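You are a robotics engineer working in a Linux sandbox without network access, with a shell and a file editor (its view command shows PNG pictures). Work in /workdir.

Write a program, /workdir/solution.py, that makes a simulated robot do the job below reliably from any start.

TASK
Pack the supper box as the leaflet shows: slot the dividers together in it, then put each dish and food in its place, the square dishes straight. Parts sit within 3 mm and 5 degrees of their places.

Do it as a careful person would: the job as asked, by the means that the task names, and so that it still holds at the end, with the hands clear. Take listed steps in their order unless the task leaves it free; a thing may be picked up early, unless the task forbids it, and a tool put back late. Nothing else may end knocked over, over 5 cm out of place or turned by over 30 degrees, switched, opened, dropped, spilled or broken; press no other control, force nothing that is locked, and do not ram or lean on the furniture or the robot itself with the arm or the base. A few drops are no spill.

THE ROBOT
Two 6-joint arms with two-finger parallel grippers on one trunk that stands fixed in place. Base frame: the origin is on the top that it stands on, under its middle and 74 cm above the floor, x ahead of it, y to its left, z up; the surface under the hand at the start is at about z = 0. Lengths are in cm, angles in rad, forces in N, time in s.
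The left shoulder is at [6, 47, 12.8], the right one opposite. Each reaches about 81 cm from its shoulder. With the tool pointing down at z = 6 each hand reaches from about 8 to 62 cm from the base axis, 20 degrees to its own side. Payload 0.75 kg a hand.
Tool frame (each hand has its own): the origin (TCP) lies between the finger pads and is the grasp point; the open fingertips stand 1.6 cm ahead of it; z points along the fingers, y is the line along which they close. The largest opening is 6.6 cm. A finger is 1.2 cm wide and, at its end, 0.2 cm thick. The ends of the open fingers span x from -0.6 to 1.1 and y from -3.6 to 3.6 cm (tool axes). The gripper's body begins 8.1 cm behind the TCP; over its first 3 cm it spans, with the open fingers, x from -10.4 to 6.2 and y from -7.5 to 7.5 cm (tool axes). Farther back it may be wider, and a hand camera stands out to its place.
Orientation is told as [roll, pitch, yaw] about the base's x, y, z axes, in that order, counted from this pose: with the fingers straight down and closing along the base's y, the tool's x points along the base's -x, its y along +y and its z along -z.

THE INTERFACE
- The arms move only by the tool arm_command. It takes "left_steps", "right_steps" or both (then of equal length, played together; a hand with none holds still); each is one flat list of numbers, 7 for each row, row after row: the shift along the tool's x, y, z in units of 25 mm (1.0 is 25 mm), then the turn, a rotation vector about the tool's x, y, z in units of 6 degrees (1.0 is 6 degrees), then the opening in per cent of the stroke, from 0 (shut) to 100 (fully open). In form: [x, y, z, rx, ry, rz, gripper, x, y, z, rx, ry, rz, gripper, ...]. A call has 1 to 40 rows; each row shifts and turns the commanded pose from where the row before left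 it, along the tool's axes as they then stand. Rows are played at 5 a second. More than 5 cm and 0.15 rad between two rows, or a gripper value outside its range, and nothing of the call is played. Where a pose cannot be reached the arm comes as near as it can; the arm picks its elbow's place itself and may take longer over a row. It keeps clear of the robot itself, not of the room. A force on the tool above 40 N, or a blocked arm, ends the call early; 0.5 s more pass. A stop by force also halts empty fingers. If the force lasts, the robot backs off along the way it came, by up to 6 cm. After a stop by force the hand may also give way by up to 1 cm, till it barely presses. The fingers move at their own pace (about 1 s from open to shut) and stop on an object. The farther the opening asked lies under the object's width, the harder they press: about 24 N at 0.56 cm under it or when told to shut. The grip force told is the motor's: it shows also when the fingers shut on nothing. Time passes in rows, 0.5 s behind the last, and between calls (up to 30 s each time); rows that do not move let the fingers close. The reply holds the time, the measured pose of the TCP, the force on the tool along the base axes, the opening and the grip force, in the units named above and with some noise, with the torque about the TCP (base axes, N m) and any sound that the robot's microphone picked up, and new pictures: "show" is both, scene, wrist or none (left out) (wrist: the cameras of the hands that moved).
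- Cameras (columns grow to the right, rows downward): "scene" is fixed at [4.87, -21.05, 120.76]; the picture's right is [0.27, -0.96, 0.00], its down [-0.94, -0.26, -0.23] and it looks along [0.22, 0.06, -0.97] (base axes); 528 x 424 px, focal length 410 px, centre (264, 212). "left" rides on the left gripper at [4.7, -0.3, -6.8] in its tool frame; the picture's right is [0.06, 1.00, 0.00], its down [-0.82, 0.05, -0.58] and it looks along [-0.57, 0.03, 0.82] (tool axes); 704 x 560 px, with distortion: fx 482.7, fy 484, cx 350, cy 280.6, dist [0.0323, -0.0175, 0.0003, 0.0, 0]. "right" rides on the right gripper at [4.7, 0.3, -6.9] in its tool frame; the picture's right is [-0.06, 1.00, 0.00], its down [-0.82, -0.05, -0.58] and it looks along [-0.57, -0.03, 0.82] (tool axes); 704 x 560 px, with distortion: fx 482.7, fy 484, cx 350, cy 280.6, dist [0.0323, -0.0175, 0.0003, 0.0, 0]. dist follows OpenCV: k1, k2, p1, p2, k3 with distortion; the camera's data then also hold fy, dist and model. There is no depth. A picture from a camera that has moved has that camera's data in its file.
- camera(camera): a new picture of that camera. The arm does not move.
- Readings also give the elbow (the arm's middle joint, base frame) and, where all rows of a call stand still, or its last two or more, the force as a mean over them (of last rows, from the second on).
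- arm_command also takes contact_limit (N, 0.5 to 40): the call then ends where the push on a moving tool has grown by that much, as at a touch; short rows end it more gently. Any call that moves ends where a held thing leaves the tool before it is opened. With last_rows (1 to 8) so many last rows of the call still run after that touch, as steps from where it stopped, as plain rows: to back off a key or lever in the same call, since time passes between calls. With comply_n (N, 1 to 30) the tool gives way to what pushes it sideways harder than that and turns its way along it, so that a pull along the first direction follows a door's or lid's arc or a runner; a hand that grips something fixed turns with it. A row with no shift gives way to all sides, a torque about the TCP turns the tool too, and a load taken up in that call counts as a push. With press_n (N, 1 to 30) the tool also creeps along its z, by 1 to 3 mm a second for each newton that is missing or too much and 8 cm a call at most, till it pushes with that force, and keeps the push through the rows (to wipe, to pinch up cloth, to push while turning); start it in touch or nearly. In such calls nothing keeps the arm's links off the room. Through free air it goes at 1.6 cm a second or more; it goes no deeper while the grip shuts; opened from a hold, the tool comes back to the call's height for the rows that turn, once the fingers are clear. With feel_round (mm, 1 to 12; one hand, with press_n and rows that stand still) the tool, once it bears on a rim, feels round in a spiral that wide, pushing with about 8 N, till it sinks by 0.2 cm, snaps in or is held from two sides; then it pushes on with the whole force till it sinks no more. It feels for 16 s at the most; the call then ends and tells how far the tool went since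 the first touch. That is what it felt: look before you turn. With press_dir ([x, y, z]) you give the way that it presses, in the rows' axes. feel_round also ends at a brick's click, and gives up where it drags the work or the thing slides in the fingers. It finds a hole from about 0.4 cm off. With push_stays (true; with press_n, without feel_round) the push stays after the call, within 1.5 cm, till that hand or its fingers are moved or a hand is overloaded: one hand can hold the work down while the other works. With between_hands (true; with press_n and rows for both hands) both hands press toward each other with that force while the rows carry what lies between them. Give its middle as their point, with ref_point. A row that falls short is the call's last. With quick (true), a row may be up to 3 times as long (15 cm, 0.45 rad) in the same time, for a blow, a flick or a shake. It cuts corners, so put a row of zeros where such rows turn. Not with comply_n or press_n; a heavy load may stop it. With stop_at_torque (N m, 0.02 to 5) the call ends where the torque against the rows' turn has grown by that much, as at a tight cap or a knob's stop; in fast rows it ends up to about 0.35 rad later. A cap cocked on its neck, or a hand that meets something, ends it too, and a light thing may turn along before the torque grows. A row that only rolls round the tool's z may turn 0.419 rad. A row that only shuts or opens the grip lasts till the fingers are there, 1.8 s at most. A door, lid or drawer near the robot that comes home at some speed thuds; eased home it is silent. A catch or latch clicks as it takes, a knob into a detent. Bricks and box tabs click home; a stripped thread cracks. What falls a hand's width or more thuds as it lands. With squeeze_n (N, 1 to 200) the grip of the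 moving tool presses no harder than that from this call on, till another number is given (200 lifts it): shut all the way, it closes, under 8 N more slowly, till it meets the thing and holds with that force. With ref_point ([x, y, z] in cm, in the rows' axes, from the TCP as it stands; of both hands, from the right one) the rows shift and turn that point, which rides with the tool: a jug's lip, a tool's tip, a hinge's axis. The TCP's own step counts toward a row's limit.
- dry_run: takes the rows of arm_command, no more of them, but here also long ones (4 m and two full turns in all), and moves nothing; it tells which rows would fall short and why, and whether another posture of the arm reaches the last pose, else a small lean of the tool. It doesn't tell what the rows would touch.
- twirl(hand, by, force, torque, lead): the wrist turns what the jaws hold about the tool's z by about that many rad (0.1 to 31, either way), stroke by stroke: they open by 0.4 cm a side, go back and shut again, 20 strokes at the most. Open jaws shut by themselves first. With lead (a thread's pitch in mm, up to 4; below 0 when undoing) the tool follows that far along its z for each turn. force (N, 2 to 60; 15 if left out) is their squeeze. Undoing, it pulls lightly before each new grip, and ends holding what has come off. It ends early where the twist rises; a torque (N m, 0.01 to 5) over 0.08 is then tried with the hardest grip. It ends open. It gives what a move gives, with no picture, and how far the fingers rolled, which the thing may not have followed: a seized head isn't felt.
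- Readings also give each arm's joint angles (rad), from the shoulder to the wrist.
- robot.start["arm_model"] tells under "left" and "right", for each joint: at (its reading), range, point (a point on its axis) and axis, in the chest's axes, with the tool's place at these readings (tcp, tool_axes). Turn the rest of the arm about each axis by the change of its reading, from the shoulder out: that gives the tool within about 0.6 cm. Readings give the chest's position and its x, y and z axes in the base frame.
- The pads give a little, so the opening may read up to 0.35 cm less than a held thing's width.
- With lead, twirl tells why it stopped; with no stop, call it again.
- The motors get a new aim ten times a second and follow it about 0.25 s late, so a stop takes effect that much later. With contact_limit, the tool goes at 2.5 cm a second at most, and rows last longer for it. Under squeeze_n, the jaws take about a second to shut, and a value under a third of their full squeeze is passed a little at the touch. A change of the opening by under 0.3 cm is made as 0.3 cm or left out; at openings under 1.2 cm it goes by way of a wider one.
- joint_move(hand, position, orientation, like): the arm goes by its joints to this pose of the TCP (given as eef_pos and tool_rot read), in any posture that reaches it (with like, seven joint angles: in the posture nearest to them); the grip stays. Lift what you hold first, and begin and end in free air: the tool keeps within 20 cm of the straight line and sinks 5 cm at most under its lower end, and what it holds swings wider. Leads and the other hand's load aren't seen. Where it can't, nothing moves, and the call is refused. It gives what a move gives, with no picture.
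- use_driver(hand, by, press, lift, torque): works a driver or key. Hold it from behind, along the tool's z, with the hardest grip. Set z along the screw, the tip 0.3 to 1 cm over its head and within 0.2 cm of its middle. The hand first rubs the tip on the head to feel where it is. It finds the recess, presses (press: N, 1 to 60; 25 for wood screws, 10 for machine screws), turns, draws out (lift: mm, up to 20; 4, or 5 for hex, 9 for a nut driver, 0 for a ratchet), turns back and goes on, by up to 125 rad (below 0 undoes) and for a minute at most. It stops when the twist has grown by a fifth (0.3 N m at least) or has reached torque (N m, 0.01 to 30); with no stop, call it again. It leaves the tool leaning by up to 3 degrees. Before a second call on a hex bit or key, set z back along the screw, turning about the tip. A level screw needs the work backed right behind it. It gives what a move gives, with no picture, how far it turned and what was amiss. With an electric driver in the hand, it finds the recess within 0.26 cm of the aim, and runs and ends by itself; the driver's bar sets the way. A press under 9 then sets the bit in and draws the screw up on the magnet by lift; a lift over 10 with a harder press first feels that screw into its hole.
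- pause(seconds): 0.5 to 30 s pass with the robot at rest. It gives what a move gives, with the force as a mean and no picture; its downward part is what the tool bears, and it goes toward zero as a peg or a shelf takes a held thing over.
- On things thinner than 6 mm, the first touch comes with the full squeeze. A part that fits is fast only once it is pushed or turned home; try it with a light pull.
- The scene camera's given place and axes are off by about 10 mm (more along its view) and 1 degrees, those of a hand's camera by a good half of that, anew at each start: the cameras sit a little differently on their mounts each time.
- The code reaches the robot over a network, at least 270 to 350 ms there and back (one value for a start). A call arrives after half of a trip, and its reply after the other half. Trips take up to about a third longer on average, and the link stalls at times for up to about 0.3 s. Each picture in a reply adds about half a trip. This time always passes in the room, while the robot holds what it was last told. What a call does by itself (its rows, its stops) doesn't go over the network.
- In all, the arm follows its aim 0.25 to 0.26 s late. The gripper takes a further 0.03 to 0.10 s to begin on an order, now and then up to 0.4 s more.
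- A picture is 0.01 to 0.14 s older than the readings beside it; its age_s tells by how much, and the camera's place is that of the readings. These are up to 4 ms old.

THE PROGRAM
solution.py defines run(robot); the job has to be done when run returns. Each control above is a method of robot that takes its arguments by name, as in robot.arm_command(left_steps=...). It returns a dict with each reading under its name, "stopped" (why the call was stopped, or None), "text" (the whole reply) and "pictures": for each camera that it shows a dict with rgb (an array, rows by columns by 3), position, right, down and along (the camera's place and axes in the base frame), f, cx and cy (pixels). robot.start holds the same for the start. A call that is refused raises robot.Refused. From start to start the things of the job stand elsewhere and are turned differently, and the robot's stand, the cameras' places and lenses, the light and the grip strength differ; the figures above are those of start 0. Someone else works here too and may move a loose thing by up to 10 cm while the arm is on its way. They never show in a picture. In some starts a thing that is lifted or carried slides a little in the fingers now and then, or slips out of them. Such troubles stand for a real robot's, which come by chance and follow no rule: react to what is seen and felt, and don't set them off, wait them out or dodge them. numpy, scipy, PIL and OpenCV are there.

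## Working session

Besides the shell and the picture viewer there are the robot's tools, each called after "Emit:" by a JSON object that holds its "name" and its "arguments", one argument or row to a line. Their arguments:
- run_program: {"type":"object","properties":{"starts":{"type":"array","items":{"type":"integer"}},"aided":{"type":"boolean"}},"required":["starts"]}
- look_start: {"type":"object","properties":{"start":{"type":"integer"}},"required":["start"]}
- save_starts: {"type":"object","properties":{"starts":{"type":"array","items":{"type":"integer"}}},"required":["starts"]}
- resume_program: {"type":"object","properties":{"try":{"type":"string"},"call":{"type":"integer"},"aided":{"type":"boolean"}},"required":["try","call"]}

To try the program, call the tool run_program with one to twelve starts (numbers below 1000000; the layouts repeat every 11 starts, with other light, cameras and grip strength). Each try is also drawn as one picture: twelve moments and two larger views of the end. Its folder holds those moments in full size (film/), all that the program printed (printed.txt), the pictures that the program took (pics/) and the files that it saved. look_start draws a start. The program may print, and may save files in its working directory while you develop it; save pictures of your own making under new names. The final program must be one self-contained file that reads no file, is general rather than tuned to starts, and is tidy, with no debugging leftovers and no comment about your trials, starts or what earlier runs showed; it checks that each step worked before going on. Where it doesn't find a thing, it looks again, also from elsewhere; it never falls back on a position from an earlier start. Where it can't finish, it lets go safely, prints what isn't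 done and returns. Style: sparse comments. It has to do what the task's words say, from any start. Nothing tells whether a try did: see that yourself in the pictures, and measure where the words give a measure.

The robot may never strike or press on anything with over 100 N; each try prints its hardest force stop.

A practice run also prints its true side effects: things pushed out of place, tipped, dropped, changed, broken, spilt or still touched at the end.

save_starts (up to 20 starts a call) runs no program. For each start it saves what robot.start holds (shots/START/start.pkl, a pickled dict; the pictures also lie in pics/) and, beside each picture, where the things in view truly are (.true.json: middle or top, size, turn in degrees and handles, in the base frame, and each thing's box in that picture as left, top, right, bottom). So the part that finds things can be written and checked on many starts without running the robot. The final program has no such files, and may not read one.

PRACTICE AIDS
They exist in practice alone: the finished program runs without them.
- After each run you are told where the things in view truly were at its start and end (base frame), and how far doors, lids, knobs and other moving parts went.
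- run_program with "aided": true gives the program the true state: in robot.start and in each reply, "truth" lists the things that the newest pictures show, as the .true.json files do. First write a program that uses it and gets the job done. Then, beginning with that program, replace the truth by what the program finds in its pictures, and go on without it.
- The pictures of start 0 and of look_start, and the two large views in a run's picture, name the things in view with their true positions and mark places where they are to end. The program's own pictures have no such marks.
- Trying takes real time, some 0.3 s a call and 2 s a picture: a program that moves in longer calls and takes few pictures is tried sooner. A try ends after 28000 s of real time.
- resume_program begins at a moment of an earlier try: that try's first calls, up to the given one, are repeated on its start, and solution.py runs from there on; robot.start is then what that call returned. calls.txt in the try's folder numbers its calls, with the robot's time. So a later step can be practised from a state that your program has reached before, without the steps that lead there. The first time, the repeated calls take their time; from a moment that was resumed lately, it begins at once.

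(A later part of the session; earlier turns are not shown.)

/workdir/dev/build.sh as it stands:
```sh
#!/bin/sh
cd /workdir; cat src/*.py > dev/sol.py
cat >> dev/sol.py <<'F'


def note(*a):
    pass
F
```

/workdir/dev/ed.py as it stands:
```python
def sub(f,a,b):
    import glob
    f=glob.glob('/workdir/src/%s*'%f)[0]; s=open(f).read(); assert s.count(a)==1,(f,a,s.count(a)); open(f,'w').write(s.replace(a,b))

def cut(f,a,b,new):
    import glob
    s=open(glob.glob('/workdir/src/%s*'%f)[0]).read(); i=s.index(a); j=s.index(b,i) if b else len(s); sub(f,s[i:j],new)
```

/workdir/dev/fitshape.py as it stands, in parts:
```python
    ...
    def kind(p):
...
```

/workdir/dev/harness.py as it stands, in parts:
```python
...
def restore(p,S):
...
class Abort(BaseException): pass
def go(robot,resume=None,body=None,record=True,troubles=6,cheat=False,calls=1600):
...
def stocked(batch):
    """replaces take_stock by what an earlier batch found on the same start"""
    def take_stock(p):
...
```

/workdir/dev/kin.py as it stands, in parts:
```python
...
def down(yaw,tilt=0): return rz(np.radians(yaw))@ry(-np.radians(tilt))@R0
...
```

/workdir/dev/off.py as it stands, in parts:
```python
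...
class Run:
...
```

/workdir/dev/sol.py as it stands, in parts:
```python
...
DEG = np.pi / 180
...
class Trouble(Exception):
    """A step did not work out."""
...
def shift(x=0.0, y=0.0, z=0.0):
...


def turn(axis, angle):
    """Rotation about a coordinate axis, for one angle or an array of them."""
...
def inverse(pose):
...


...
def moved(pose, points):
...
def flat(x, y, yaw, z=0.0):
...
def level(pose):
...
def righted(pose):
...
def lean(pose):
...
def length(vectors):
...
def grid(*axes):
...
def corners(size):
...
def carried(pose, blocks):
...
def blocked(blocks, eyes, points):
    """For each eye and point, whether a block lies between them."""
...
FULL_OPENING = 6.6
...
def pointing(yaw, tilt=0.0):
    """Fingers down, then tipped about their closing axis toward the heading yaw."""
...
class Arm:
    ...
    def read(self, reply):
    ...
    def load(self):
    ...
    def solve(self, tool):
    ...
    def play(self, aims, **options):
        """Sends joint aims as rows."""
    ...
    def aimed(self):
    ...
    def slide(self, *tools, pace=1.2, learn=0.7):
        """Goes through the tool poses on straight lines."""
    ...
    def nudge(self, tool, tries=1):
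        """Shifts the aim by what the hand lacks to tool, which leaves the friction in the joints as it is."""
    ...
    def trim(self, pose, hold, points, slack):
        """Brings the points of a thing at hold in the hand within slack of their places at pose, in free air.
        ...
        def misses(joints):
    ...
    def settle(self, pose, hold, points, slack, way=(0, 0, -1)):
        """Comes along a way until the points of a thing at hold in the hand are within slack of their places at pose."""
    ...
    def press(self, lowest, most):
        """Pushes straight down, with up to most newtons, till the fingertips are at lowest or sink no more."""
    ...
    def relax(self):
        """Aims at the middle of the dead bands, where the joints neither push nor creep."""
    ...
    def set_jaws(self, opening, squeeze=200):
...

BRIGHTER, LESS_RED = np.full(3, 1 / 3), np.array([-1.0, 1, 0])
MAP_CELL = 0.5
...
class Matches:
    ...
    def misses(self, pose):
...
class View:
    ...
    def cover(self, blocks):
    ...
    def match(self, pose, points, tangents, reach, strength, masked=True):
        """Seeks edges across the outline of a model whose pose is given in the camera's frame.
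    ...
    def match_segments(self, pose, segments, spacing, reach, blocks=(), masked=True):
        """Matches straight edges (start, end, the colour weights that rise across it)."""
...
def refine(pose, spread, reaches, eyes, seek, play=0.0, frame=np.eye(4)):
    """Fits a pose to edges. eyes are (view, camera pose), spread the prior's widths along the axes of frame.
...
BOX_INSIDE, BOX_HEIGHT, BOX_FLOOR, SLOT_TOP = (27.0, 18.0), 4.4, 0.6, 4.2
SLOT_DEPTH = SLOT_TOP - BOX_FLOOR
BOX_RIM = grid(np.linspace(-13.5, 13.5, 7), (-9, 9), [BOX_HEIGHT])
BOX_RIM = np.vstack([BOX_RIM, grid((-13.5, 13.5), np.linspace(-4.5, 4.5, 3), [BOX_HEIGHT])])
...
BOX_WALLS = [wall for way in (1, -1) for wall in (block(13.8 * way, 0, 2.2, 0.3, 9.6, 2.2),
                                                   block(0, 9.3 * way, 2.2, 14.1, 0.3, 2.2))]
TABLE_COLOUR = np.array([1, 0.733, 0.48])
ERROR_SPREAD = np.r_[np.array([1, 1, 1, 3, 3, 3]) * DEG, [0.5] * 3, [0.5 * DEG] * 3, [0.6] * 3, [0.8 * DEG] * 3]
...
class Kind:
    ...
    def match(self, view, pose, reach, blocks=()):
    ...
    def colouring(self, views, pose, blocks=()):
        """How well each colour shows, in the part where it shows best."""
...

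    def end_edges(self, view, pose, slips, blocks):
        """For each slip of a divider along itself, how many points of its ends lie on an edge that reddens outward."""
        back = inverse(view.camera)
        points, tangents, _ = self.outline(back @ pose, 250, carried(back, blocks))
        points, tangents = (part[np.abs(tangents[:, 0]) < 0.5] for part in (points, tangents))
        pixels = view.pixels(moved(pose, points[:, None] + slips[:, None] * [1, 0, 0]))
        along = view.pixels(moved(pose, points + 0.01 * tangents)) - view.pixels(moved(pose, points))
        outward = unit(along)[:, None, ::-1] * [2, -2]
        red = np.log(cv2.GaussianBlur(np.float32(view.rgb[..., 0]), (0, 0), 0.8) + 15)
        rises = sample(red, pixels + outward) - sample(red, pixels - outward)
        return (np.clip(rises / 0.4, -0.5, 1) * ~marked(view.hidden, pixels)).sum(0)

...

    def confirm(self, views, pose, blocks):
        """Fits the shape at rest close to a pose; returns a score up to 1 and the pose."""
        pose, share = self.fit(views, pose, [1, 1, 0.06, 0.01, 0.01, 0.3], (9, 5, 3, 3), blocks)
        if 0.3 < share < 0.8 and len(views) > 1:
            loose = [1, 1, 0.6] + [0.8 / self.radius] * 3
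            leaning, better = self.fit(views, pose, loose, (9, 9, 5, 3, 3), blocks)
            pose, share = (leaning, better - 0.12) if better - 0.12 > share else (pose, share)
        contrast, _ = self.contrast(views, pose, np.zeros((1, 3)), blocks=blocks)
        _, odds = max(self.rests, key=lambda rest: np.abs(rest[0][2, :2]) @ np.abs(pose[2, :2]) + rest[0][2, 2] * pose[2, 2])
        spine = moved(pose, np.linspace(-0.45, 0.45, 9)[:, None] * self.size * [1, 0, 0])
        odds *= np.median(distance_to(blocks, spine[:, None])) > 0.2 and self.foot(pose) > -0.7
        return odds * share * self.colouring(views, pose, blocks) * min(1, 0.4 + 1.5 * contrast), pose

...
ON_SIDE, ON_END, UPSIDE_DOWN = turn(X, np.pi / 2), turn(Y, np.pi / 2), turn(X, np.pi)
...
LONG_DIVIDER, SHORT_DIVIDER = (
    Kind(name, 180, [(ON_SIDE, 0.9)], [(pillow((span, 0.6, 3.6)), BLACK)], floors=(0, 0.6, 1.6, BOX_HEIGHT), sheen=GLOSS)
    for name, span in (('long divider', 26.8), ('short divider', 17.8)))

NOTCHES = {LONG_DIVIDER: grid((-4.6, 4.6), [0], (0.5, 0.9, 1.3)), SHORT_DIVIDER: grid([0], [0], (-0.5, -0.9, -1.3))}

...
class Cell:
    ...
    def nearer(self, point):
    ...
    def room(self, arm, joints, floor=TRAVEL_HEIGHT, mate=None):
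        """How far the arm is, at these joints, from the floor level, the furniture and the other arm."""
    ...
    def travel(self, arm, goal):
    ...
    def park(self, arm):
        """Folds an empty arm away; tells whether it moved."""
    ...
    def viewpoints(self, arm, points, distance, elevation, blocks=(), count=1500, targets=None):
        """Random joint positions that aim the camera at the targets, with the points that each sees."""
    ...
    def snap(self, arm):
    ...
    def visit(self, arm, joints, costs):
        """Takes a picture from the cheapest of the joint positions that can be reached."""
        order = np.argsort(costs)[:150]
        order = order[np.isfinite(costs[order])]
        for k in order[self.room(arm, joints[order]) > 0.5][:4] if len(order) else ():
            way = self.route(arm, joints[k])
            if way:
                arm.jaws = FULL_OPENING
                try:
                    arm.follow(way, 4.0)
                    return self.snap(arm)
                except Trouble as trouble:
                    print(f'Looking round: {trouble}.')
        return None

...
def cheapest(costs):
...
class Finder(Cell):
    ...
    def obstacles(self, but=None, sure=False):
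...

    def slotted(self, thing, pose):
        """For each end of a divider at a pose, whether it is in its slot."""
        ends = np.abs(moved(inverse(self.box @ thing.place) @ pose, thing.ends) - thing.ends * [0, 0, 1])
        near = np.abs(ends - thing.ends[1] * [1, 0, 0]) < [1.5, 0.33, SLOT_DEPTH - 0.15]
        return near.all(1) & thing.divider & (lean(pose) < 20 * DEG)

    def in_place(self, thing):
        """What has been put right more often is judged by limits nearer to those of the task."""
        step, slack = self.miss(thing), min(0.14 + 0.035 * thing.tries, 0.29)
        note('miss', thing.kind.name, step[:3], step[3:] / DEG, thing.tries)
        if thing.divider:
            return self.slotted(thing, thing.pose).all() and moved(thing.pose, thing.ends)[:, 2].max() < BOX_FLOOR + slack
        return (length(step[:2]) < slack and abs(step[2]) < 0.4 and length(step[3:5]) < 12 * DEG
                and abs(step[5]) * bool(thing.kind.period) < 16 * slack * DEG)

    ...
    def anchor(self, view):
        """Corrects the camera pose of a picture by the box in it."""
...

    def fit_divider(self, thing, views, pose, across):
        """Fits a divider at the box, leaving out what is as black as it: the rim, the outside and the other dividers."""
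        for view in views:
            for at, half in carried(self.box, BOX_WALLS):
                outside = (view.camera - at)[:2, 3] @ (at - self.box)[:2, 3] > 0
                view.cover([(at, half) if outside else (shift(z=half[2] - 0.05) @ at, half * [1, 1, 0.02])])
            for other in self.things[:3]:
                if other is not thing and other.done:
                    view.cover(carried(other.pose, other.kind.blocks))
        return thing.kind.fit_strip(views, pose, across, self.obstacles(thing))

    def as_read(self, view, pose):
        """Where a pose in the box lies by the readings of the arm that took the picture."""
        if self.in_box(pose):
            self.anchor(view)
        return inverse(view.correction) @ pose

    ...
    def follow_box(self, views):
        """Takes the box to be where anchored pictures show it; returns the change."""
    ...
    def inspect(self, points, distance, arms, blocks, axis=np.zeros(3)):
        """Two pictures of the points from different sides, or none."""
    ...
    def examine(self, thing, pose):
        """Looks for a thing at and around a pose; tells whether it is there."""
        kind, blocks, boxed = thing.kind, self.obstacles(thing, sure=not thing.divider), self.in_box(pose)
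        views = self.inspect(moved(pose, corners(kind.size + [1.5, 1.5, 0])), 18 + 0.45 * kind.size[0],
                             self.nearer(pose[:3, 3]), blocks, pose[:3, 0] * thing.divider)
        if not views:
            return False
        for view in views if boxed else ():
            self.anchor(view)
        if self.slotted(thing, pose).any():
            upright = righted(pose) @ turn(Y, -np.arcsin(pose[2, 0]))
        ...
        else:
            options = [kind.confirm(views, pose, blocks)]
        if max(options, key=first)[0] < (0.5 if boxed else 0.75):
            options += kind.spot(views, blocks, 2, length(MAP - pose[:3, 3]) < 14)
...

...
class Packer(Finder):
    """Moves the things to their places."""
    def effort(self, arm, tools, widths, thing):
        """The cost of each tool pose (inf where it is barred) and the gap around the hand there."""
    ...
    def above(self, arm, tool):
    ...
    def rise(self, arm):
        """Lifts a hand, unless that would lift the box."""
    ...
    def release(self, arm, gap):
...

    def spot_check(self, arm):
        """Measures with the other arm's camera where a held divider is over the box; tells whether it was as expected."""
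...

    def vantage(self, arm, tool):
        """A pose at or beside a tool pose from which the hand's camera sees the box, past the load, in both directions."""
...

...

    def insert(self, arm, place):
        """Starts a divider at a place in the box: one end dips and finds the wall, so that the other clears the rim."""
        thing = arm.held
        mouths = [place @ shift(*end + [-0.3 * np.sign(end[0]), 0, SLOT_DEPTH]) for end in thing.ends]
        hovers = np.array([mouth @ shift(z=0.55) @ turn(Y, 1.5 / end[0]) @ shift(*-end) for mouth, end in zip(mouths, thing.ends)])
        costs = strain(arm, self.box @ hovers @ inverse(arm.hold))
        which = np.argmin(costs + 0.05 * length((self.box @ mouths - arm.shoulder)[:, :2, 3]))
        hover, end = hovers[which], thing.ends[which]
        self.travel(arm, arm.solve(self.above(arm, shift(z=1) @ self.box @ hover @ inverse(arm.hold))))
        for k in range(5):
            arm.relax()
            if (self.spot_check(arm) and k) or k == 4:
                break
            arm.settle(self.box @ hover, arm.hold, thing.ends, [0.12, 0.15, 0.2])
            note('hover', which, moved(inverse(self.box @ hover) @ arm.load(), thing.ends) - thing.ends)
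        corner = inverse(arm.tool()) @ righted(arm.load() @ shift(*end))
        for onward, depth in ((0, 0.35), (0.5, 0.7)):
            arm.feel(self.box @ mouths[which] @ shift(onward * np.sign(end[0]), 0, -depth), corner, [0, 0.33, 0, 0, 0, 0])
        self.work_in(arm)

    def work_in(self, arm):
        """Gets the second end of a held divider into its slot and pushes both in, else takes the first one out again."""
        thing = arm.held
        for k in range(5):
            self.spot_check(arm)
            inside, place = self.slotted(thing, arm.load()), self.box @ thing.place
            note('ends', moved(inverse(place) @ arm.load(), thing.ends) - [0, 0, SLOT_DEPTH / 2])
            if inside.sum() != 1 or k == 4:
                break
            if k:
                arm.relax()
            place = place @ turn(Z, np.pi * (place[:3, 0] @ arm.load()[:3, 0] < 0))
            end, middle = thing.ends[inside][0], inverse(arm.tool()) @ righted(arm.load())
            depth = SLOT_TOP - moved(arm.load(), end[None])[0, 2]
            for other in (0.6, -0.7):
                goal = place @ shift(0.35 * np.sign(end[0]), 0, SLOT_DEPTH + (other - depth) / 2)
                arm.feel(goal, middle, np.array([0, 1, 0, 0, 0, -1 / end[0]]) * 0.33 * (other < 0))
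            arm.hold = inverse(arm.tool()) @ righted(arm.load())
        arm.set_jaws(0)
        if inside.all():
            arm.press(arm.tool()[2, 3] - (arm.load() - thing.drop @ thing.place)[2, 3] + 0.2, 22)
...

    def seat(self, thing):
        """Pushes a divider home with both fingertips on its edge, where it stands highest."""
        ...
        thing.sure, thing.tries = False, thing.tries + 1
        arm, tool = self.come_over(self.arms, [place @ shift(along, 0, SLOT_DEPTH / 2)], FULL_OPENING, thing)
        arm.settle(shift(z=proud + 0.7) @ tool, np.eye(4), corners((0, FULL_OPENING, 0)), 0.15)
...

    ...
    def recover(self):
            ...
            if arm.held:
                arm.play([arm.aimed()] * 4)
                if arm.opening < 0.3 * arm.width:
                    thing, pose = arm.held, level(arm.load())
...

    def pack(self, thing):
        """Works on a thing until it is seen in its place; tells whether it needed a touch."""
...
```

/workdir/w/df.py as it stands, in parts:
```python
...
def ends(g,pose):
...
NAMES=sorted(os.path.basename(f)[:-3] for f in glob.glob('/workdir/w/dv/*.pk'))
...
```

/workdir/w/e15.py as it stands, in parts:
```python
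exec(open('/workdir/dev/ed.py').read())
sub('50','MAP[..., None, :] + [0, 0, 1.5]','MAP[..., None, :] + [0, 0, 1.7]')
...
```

```bash
cd /workdir; cat > w/df4.py <<'E'
exec(open('/workdir/w/df.py').read().split("if __name__=='__main__':\n  for n")[0])
for n in NAMES:
    if 'hover' not in n: continue
    g=pickle.load(open('/workdir/w/dv/%s.pk'%n,'rb')); g['K']=KIND[g['kind']]
    print(n,*[ends(g,g['loads'][k])-ends(g,g['loads'][0]) for k in (1,2,4,6)])
E
python3 w/df4.py; grep -E " (trim|settle|ends|watch) " runs/046_start57*/log.txt | head -50 | cut -c1-170
```

```text
55_0_hover [0.   0.04 0.06 0.01 0.07] [0.   0.04 0.06 0.03 0.09] [-0.    0.02  0.04  0.07  0.13] [0.   0.04 0.03 0.1  0.16]
55_1_hover [-0.02  0.04  0.04  0.05  0.05] [-0.01  0.05  0.07  0.13  0.11] [-0.04  0.05  0.06  0.14  0.08] [-0.06  0.05  0.06  0.15  0.09]
55_2_hover [-0.02  0.03 -0.01  0.04  0.  ] [-0.04  0.03 -0.    0.07  0.03] [-0.05  0.05  0.01  0.08  0.04] [-0.05  0.05  0.01  0.08  0.04]
56_0_hover [0.   0.03 0.04 0.06 0.06] [-0.01  0.06  0.07  0.09  0.09] [-0.04  0.06  0.08  0.11  0.11] [-0.04  0.07  0.09  0.13  0.13]
57_0_hover [-0.   -0.01  0.    0.01  0.01] [-0.02 -0.01  0.    0.06  0.  ] [-0.02 -0.02 -0.01  0.07  0.01] [-0.02 -0.02 -0.01  0.08  0.02]
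57_1_hover [ 0.01 -0.01 -0.02  0.03  0.07] [ 0.01  0.01 -0.03  0.06  0.09] [ 0.02 -0.01 -0.01  0.11  0.17] [ 0.02 -0.01 -0.02  0.12  0.19]
57_2_hover [ 0.03 -0.01 -0.02  0.03  0.07] [ 0.04 -0.04 -0.05  0.05  0.09] [ 0.07 -0.06 -0.06  0.06  0.14] [ 0.08 -0.03 -0.03  0.09  0.17]
58_0_hover [0.01 0.02 0.03 0.07 0.07] [0.03 0.04 0.03 0.09 0.15] [0.08 0.02 0.04 0.24 0.35] [ 0.17 -0.01  0.05  0.76  0.93]
59_0_hover [ 0.02  0.02  0.04 -0.    0.02] [ 0.02  0.02  0.04 -0.02  0.  ] [ 0.04  0.1   0.08 -0.05 -0.03] [ 0.03  0.13  0.1  -0.04 -0.02]
59_1_hover [-0.    0.01  0.01  0.02  0.02] [-0.01  0.04  0.02  0.06  0.06] [-0.02  0.05  0.05  0.11  0.11] [-0.03  0.05  0.05  0.12  0.12]
59_2_hover [0.01 0.   0.   0.01 0.01] [0.01 0.01 0.01 0.03 0.03] [0.02 0.02 0.03 0.07 0.07] [0.02 0.02 0.03 0.06 0.1 ]
60_0_hover [0.   0.02 0.02 0.02 0.02] [0.   0.02 0.02 0.03 0.03] [0.   0.04 0.04 0.01 0.07] [0.   0.02 0.08 0.02 0.08]
62_0_hover [-0.    0.01  0.01  0.03  0.03] [0.02 0.01 0.01 0.07 0.13] [0.02 0.06 0.06 0.17 0.25] [-0.04  0.1   0.03  0.3   0.25]
62_1_hover [0.01 0.03 0.03 0.04 0.04] [0.02 0.03 0.04 0.04 0.04] [0.06 0.05 0.04 0.05 0.08] [0.09 0.07 0.07 0.05 0.09]
63_0_hover [-0.01  0.05 -0.    0.06  0.  ] [-0.01  0.06  0.01  0.08  0.02] [-0.01  0.09  0.04  0.11  0.05] [-0.01  0.1   0.05  0.13  0.07]
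64_0_hover [ 0.02 -0.01 -0.01  0.03  0.03] [ 0.03 -0.02 -0.04  0.05  0.11] [ 0.02 -0.03 -0.04  0.09  0.15] [ 0.02 -0.03 -0.04  0.11  0.17]
64_1_hover [-0.01  0.    0.   -0.01 -0.01] [-0.06  0.   -0.02 -0.07 -0.09] [-0.09  0.   -0.01 -0.1  -0.12] [-0.09  0.   -0.01 -0.09 -0.11]
64_2_hover [0.   0.   0.   0.05 0.05] [ 0.02 -0.03 -0.03  0.08  0.08] [ 0.01 -0.01  0.    0.13  0.17] [0.01 0.   0.01 0.16 0.2 ]
65_0_hover [ 0.02 -0.01 -0.05 -0.02  0.04] [ 0.04 -0.01 -0.04 -0.01  0.05] [0.08 0.05 0.01 0.   0.06] [ 0.11  0.05  0.07 -0.03  0.08]
11 t22 r14 settle left 0 [0.19 0.17 0.19]
12 t24 r16 settle left 1 [0.02 0.17 0.03]
23 t60 r46 watch long divider 0.96 <19.36 -8.04 17.84 y-55.8 t11.7> [ 0.01 -0.13 -0.18] [ 0.91 0.26 -0.07] TRUE d[-0.11 0.21 0.26] y-0.1 t11
29 t73 r57 settle right 0 [0. 0.02 0.05]
41 t104 r82 watch long divider 0.92 True <26.80 -15.18 9.46 y177.8 t0.4> [-0.26 0.12 0.41] [ 0.07 -0.01 0.08] TRUE d[ 0.02 -0.15 0.04] y-0.7 t0
42 t107 r85 settle right 0 [0.05 0.1 0.12]
43 t109 r86 trim 0 [[-0.05 -0.01 0.09] [-0.05 0.04 0.09] [-0.05 0.02 0.09]]
47 t115 r93 watch long divider 0.98 True <26.66 -14.21 6.77 y177.4 t0.1> [ 0.01 -0. -0.01] [0.14 0.01 0.05] TRUE d[-0.04 -0.11 0.03] y-0.2 t0
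47 t115 r93 trim 0 [[-0.06 -0.04 0.14] [-0.06 0.04 0.09] [-0.06 0. 0.12]]
61 t147 r121 trim 0 [[-0.1 -0.1 0.25] [-0.1 -0.01 0.14] [-0.08 -0.05 0.2 ]]
62 t148 r122 trim 1 [[-0.01 -0.11 0.18] [-0.02 -0.02 0.17] [-0.01 -0.05 0.18]]
63 t149 r122 trim 2 [[-0.01 -0.11 0.19] [-0.02 -0.02 0.18] [-0.01 -0.05 0.19]]
64 t150 r123 trim 3 [[-0.01 -0.09 0.18] [-0.01 0. 0.17] [-0.01 -0.03 0.18]]
65 t152 r124 trim 4 [[ 0.03 -0.06 0.12] [ 0.03 -0.01 0.19] [ 0.02 -0.02 0.16]]
66 t153 r125 trim 5 [[ 0.03 -0.05 0.12] [ 0.03 0. 0.19] [ 0.02 -0.01 0.16]]
67 t154 r126 trim 6 [[ 0.01 -0.01 0.11] [ 0.01 -0.01 0.18] [-0. 0.01 0.14]]
67 t154 r126 ends before [[-13.39 -0.01 0.76] [ 13.41 -0.01 0.83]] <26.61 -14.21 0.00 y-2.7 t0.0>
72 t164 r132 watch long divider 0.97 True <26.62 -14.21 5.69 y177.2 t0.3> [ 0.04 -0.06 -0.1 ] [ 0.16 -0.25 0.25] TRUE d[ 0.01 -0.1 0.01] y-0.9 t1
72 t164 r132 ends after [[-13.4 0.02 -0.38] [ 13.4 -0.02 -0.24]] <26.59 -14.24 0.00 y-2.8 t0.0>
125 t271 r204 settle left 0 [0.05 0.08 0.03]
136 t297 r225 watch short divider 0.77 True <21.29 -13.76 9.12 y-92.5 t0.9> [-0.11 -0.05 -0.13] [-0.04 -0.01 0.14] TRUE d[0.07 0.13 0.08] y-0.4 t1
137 t300 r227 settle left 0 [0.01 0.15 0.38]
138 t302 r229 settle left 1 [0.08 0.19 0.02]
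139 t304 r230 trim 0 [[-0.09 -0.06 0.1 ] [-0.09 -0.21 -0.03] [-0.07 -0.11 0.04]]
140 t305 r231 trim 1 [[ 0.22 0.06 0.14] [ 0.22 -0.02 0.26] [ 0.19 0.02 0.2 ]]
141 t306 r231 trim 2 [[ 0.03 -0.03 0.14] [ 0.03 -0.14 0.14] [ 0.03 -0.07 0.14]]
142 t307 r232 trim 3 [[ 0.14 0.02 0.12] [ 0.14 -0.06 0.23] [ 0.12 -0.01 0.17]]
143 t309 r233 trim 4 [[ 0.09 -0.06 0.14] [ 0.09 -0.05 0.19] [ 0.08 -0.02 0.16]]
147 t318 r241 watch short divider 0.88 True <22.12 -13.88 6.91 y-93.6 t0.5> [-0.14 0.13 0.05] [-0.01 -0.1 -0.83] TRUE d[0.16 0.01 0.09] y-0.2 t1
147 t318 r241 trim 0 [[-0.11 0.2 0.22] [-0.12 -0.05 0.3 ] [-0.13 0.11 0.26]]
148 t319 r243 trim 1 [[-0.17 0.14 0.24] [-0.17 -0.02 0.29] [-0.18 0.1 0.26]]
149 t320 r243 trim 2 [[-0.02 0.18 0.27] [-0.02 0.1 0.42] [-0.05 0.17 0.34]]
150 t322 r244 trim 3 [[ 0.05 0.02 0.25] [ 0.05 -0.11 0.48] [ 0. 0.02 0.36]]
151 t323 r245 trim 4 [[ 0.01 0.07 0.26] [ 0.01 0.06 0.47] [-0.03 0.12 0.37]]
167 t375 r288 trim 0 [[0.14 0.03 0.44] [0.14 0.03 0.71] [0.08 0.07 0.57]]
168 t377 r289 trim 1 [[-0.02 -0.04 0.38] [-0.02 -0.04 0.49] [-0.04 0.01 0.43]]
169 t378 r290 trim 2 [[-0.01 -0.01 0.4 ] [-0.01 -0.05 0.52] [-0.03 0.03 0.46]]
170 t379 r291 trim 3 [[ 0.01 -0. 0.42] [ 0.01 -0.03 0.54] [-0.01 0.04 0.48]]
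171 t380 r291 trim 4 [[ 0.01 -0.03 0.47] [ 0.01 -0.05 0.6 ] [-0.02 0.02 0.53]]
172 t382 r292 trim 5 [[0.12 0.05 0.38] [0.12 0.13 0.63] [0.07 0.13 0.51]]
173 t383 r293 trim 6 [[ 0.03 0.16 0.29] [ 0.03 0.22 0.45] [-0. 0.22 0.37]]
174 t384 r294 trim 7 [[-0.05 0.08 0.13] [-0.05 0.15 0.25] [-0.07 0.14 0.19]]
175 t385 r295 trim 8 [[-0.06 0.02 0.1 ] [-0.06 -0.04 0.21] [-0.08 0.03 0.16]]
176 t386 r296 trim 9 [[-0.06 0.02 0.11] [-0.06 -0.04 0.22] [-0.08 0.03 0.17]]
177 t388 r296 trim 10 [[-0.06 0.02 0.1 ] [-0.06 -0.04 0.21] [-0.08 0.03 0.16]]
178 t389 r297 trim 11 [[-0.07 0.04 0.11] [-0.07 -0.01 0.22] [-0.09 0.05 0.16]]
179 t390 r298 trim 12 [[ 0.04 -0.07 0.13] [ 0.04 0.02 0.26] [ 0.01 -0.01 0.19]]
180 t391 r299 trim 13 [[ 0.03 -0.06 0.13] [ 0.03 0.01 0.25] [ 0.01 -0. 0.19]]
181 t392 r300 trim 14 [[ 0.04 0.02 0.12] [ 0.04 -0.07 0.26] [ 0.01 -0.02 0.19]]
182 t394 r301 trim 15 [[ 0.03 -0.04 0.12] [ 0.03 -0.02 0.24] [ 0.01 -0.01 0.18]]
```

```bash
cd /workdir; cp -r src w/src_046; cat > w/e1.py <<'E'
exec(open('/workdir/dev/ed.py').read())
sub('30',"BRIGHTER, LESS_RED = np.full(3, 1 / 3), np.array([-1.0, 1, 0])","BRIGHTER, LESS_RED, REDDER = np.full(3, 1 / 3), np.array([-1.0, 1, 0]), np.array([0.7, 0, 0])")
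cut('50',"    def end_edges(","    def confirm(","")
sub('50',"NOTCHES = {",'''
def match_divider(kind, view, pose, reach, blocks):
    """Matches the edges of an upright divider that its gloss does not blur: the far one on top, and those of the near face."""
    eye, (x, y, z) = inverse(pose)[:3, 3], kind.size / 2
    side, slant = 1 if eye[1] > 0 else -1, np.arctan2(abs(eye[1]), eye[2])
    edges = [((0.3 - x, -y, z), (x - 0.3, -y, z), -LESS_RED)]
    if slant < 4 * DEG:
        edges.append(((x - 0.3, y, z), (0.3 - x, y, z), -LESS_RED))
    if slant > 15 * DEG:
        edges.append(((x - 0.8, y, -z), (0.8 - x, y, -z), REDDER))
        edges += [((way * x, y, way * z), (way * x, y, -way * z), REDDER) for way in (1, -1) if way * eye[0] < x + 0.5] * 3
    segments = [(*(np.array([start, end]) * [1, side, 1])[::-side], weights) for start, end, weights in edges]
    return view.match_segments(pose, segments, 0.3, reach, carried(inverse(view.camera @ pose), blocks))


def fit_divider(kind, views, start, roll, blocks):
    """The pose of an upright divider, the share of its outline on edges, and how many times an end shows clearly."""
    pose, share, matches = refine(start, [0.6, 0.4, 0.4, roll, 0.06, 0.03], (25, 12, 6, 3, 3), [(view, view.camera) for view in views],
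                                  functools.partial(match_divider, kind, blocks=blocks), 0.02, level(start))
    ends = [match.points[np.abs(match.misses(inverse(view.camera) @ pose)) < 2, 0] for view, match in zip(views, matches)]
    return pose, share, sum((way * along > kind.size[0] / 2 - 0.01).sum() > 11 for along in ends for way in (1, -1))


NOTCHES = {''')
sub('40',"TABLE_COLOUR =","BOX_TOPS = [(shift(z=2.15) @ at, half * [1, 1, 0.02]) for at, half in BOX_WALLS]\nTABLE_COLOUR =")
cut('70',"    def fit_divider(","    def as_read(",'''    def flank(self, arm, kind, pose, slant):
        """Takes a picture of a divider at the box from about this slant to its plane, with its ends clear of the rim."""
        ends = moved(pose, grid((-1, 1), [0], (-0.7, 0, 0.7)) * kind.size / 2)
        points = np.vstack([ends, moved(pose, kind.hull), moved(self.box, BOX_RIM)])
        joints, cameras, seen = self.viewpoints(arm, points, (18, 36), (25, 90), self.furniture, 6000)
        eyes, rims = cameras[:, None, :3, 3], [(at, half + 0.25) for at, half in carried(self.box, BOX_TOPS)]
        plain = seen[:, :len(ends)] & ~blocked(rims, ends[None], 2 * ends - eyes)
        eyes = moved(inverse(pose), eyes[:, 0])
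        costs = (np.abs(np.arctan2(eyes[:, 1], eyes[:, 2]) - slant) / 0.12 + 8 * (1 - seen.mean(1)) + 4 * (1 - plain.mean(1))
                 + 0.08 * length(eyes) + 0.15 * length(joints - arm.joints))
        return self.visit(arm, joints, np.where(seen.mean(1) > 0.45, costs, np.inf))

    def flanks(self, arm, thing, pose):
        """Anchored pictures of a divider at the box from both sides, with all else that is black masked."""
        side = np.copysign(DEG, (arm.shoulder - pose)[:3, 3] @ pose[:3, 1])
        self.park(self.other(arm))
        for view in filter(None, (self.flank(arm, thing.kind, pose, side * slant) for slant in (52, 18, -38, -55, 40, 25))):
            self.anchor(view)
            for (at, half), top in zip(carried(self.box, BOX_WALLS), carried(self.box, BOX_TOPS)):
                view.cover([(at, half) if (view.camera - at)[:2, 3] @ (at - self.box)[:2, 3] > 0 else top])
            for other in self.things[:3]:
                if other is not thing and other.done:
                    view.cover(carried(other.pose, other.kind.blocks))
            yield view

''')
cut('70',"        views = self.inspect(moved(pose, corners(kind.size + [1.5, 1.5, 0]))","        if max(options, key=first)[0] < (0.5",'''        arms = self.nearer(pose[:3, 3])
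        if self.slotted(thing, pose).any():
            views = list(itertools.islice(self.flanks(arms[0], thing, pose), 3))
            starts = righted(pose) @ turn(Y, -np.arcsin(pose[2, 0])), self.box @ thing.place
            fits = [fit_divider(kind, views, start, 0.01, blocks) for start in starts if len(views) > 1]
            options = [(share * kind.colouring(views, found, blocks), found) for found, share, _ in fits]
            note('options', *[x for option in options for x in option])
        else:
            views = self.inspect(moved(pose, corners(kind.size + [1.5, 1.5, 0])), 18 + 0.45 * kind.size[0], arms, blocks,
                                 pose[:3, 0] * thing.divider)
            for view in views if boxed else ():
                self.anchor(view)
            options = [kind.confirm(views, pose, blocks)] if views else []
        if not options:
            return False
''')
cut('70',"    def slotted(","    def in_place(",'''    def slotted(self, thing, pose):
        """For each end of a divider at a pose, whether it is in its slot or in the mouth of it."""
        along, across, height = moved(inverse(self.box @ thing.place) @ pose, thing.ends).T
        depth = SLOT_DEPTH / 2 - height
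        return ((np.abs(np.abs(along) - thing.ends[1, 0]) < 1.5) & (np.abs(across) < np.minimum(0.13 + depth, 0.35))
                & (depth > -0.05) & thing.divider & (lean(pose) < 20 * DEG))

''')
sub('60',"order = np.argsort(costs)[:150]","order = np.argsort(costs)[:300]")
cut('80',"    def spot_check(","    def vantage(",'''    def spot_check(self, arm, roll=0.01):
        """Measures with the other arm's camera where a held divider is over the box; tells whether it was as expected."""
        thing, views, tools, share = arm.held, [], [], 0
        for view in self.flanks(self.other(arm), thing, arm.load()):
            views, tools = views + [view], tools + [arm.tool()]
            if len(views) > 1:
                tool = tools[len(tools) // 2]
                seen, share, ends = fit_divider(thing.kind, views, tool @ arm.hold, roll, self.obstacles(thing))
                if len(views) > 2 and ends > 1:
                    break
        if share < 0.5:
            raise Trouble(f'the {thing.kind.name} cannot be seen in the hand')
        slip = moved(inverse(tool @ arm.hold) @ seen, thing.ends) - thing.ends
        note('watch', thing.kind, views, share, ends, len(views), seen, slip)
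        arm.hold = inverse(tool) @ self.follow_box(views) @ seen
        return ends > 1 and (np.abs(slip) < [0.15, 0.15, 0.4]).all()

''')
cut('80',"    def insert(","    def seat(",'''    def insert(self, arm, place):
        """Holds a divider level over its slots, lines it up by sight and lets it slip into them between the fingers."""
        thing, hover = arm.held, place @ shift(z=SLOT_DEPTH + 0.65)
        points, slack = np.vstack([thing.ends, [0, 0, 1.8]]), np.array([[0.04, 0.04, 0.25]] * 2 + [[9, 0.12, 9]])
        self.travel(arm, arm.solve(self.above(arm, shift(z=1) @ self.box @ hover @ inverse(arm.hold))))
        arm.relax()
        self.spot_check(arm)
        arm.settle(self.box @ hover, arm.hold, thing.ends, [0.15, 0.2, 0.2])
        arm.relax()
        for _ in range(5):
            arm.trim(self.box @ hover, arm.hold, points, 2 * slack)
            if self.spot_check(arm) & arm.trim(self.box @ hover, arm.hold, points, slack):
                break
        note('ends', 'before', moved(inverse(self.box @ place) @ arm.load(), thing.ends) - [0, 0, SLOT_DEPTH / 2])
        arm.set_jaws(1.3)
        arm.hold = inverse(arm.tool()) @ shift(z=-1) @ arm.load()
        self.work_in(arm)

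    def work_in(self, arm):
        """Grips a divider anew and pushes it down if both its ends are in their slots, else takes it out again."""
        thing = arm.held
        self.spot_check(arm, 0.05)
        pose, tool = arm.load(), arm.tool()
        inside = self.slotted(thing, pose)
        note('ends', 'after', moved(inverse(self.box @ thing.place) @ pose, thing.ends) - [0, 0, SLOT_DEPTH / 2], inside)
        _, across, height = (inverse(pose) @ tool)[:3, 3]
        arm.nudge(shift(*pose[:3, :3] @ [0, -across, min(0.6 * inside.all() - height, 0)]) @ tool, 2)
        arm.set_jaws(0)
        arm.hold = inverse(arm.tool()) @ pose
        if inside.all():
            home = arm.tool()[2, 3] - (pose - thing.place)[2, 3] - 0.3
            arm.press(home if thing.kind is LONG_DIVIDER else SLOT_TOP + 0.4, 22)
            arm.relax()
            self.release(arm, 1)
        elif inside.any():
            self.draw_out(arm)
        self.rise(arm)

    def draw_out(self, arm):
        """Pulls the lower end of a divider out of its slot while the other hand holds the box down."""
        pose, helper = arm.load(), self.other(arm)
        spots = [flat(x, 9.3 * way, 0, BOX_HEIGHT) for x in (-10, -7, -4.6, 0, 4.6, 7, 10) for way in (1, -1)]
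        spots = self.box @ (spots + [flat(13.8 * way, y, np.pi / 2, BOX_HEIGHT) for y in (-5, 0, 5) for way in (1, -1)])
        levers = moved(inverse(pose), spots[:, :3, 3])[:, 1]
        _, tool = self.come_over([helper], spots, (levers / 3) ** 2, None)
        helper.settle(shift(z=0.6) @ tool, np.eye(4), np.zeros((1, 3)), 0.15)
        helper.slide(shift(z=-0.2) @ tool, learn=0)
        helper.press(tool[2, 3] - 1, 22)
        lifted = shift(z=0.6) @ arm.tool()
        away = shift(*level(pose)[:3, 0] * np.sign(pose[2, 0]) * 2.6) @ lifted
        arm.slide(lifted, away, self.above(arm, shift(z=2) @ away), pace=0.4, learn=0)
        self.rise(helper)

    def come_over(self, arms, spots, fees, thing):
        """Brings the open fingertips of an arm over one of the spots on an edge; returns the arm and the tool pose there."""
        tools = spots[:, None] @ [pointing(yaw * DEG, tilt * DEG) for yaw in (90, -90) for tilt in range(-45, 46, 5)]
        costs = np.array([self.effort(arm, shift(z=0.5) @ tools, FULL_OPENING, thing)[0] for arm in arms])
        costs += 10 * (1 + tools[..., 2, 2]) + np.reshape(fees, (-1, 1))
        if len(arms) == 1:
            rooms = np.min([self.room(arms[0], arms[0].solve(shift(z=up) @ tools), 0) for up in (0, 5)], 0)
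            costs += np.where(rooms > 0, np.maximum(3 - rooms, 0), np.inf)
        which, *best = cheapest(costs)
        arm, tool = arms[which], tools[tuple(best)]
        note('over', costs.min(), arm.name, lean(tool @ UPSIDE_DOWN) / DEG, inverse(self.box) @ tool)
        if np.isinf(costs.min()):
            raise Trouble('the place to press on is out of reach')
        self.park(self.other(arm))
        arm.jaws = FULL_OPENING
        self.travel(arm, arm.solve(shift(z=2.5) @ self.above(arm, tool)))
        return arm, self.as_read(self.snap(arm), tool)

''')
sub('80',"self.come_over(self.arms, [place @ shift(along, 0, SLOT_DEPTH / 2)], FULL_OPENING, thing)","self.come_over(self.arms, place[None] @ shift(along, 0, SLOT_DEPTH / 2), 0, thing)")
sub('80',"                arm.play([arm.aimed()] * 4)\n","                arm.set_jaws(0, arm.held.squeeze)\n")
E
python3 w/e1.py && sh dev/build.sh && cat > solution.py <<'E'
import sys; sys.path.insert(0,'/workdir/dev'); import harness
def body(p):
    p.take_stock()
    for t in p.things[:3]: p.pack(t)
def run(robot):
    harness.stocked('039'); harness.go(robot,body=body,troubles=4,calls=600)
E
cat > w/t1.py <<'E'
exec(open('/workdir/dev/off.py').read())
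# reach of the helper for draw_out, and view choice, at recorded hover states
import copy
for d in sorted(glob.glob('runs/046_*')):
    R=Run(os.path.basename(d))
    for f in sorted(glob.glob(d+'/ck/d*.pk'),key=lambda f:int(os.path.basename(f)[1:-3]))[::14]:
        g=pickle.load(open(f,'rb')); n=int(os.path.basename(f)[1:-3])
        class RR: start=pickle.load(open(d+'/start.pkl','rb'))
        p=Packer(RR); harness.restore(p,g['state'])
        for a in p.arms: a.read(R.L[n-R.base][2])
        arm=p.arms[g['arm']=='right']; helper=p.other(arm)
        class Stop(Exception): pass
        def note(tag,*a):
            if tag=='over': print(d[-7:],arm.held.kind.name,arm.name,'cost %.1f tilt %.0f'%(a[0],a[2]),a[3][:2,3]); raise Stop
        sol.note=note
        try: p.draw_out(arm)
        except Stop: pass
E
sed -i 's/ and pose is not None:\n            line/&/' dev/harness.py; python3 - <<'E'
s=open('/workdir/dev/harness.py').read()
print('ok' if "cks=" not in s else '')
s=open('/workdir/dev/off.py').read()
print([l for l in s.split('\n') if 's.cks=' in l])
E
python3 w/t1.py
```

```text
ok
["        s.cks=sorted(int(os.path.basename(f)[:-4]) for f in glob.glob(s.dir+'/ck/*.pkl'))"]
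start55 long divider left cost 2.6 tilt 5 [-13.8  -0. ]
start55 short divider right cost 38.5 tilt 10 [13.8  5. ]
start55 short divider right cost 11.5 tilt 20 [13.8 -5. ]
start56 long divider left cost 2.6 tilt 5 [-13.8   0. ]
start57 long divider right cost 11.3 tilt 20 [10.   9.3]
start57 short divider left cost 3.2 tilt 10 [-4.6 -9.3]
start57 short divider left cost 2.9 tilt 5 [ 4.6 -9.3]
start58 long divider left cost 2.4 tilt 0 [-13.8   0. ]
start59 long divider left cost 2.7 tilt 5 [-13.8  -0. ]
start59 short divider left cost 3.0 tilt 15 [-4.6  9.3]
start59 short divider left cost 12.8 tilt 20 [-4.6  9.3]
start60 long divider left cost 2.4 tilt 0 [-13.8   0. ]
start62 long divider left cost 2.5 tilt 5 [-13.8   0. ]
start62 short divider left cost 2.5 tilt 5 [-4.6 -9.3]
start63 long divider left cost 13.2 tilt 15 [-10.   -9.3]
start64 long divider left cost 11.4 tilt 20 [10.  -9.3]
start64 short divider left cost 14.5 tilt 35 [ 4.6 -9.3]
start64 short divider left cost 5.5 tilt 35 [ 4.6 -9.3]
start65 long divider left cost 2.9 tilt 5 [-13.8  -0. ]
```

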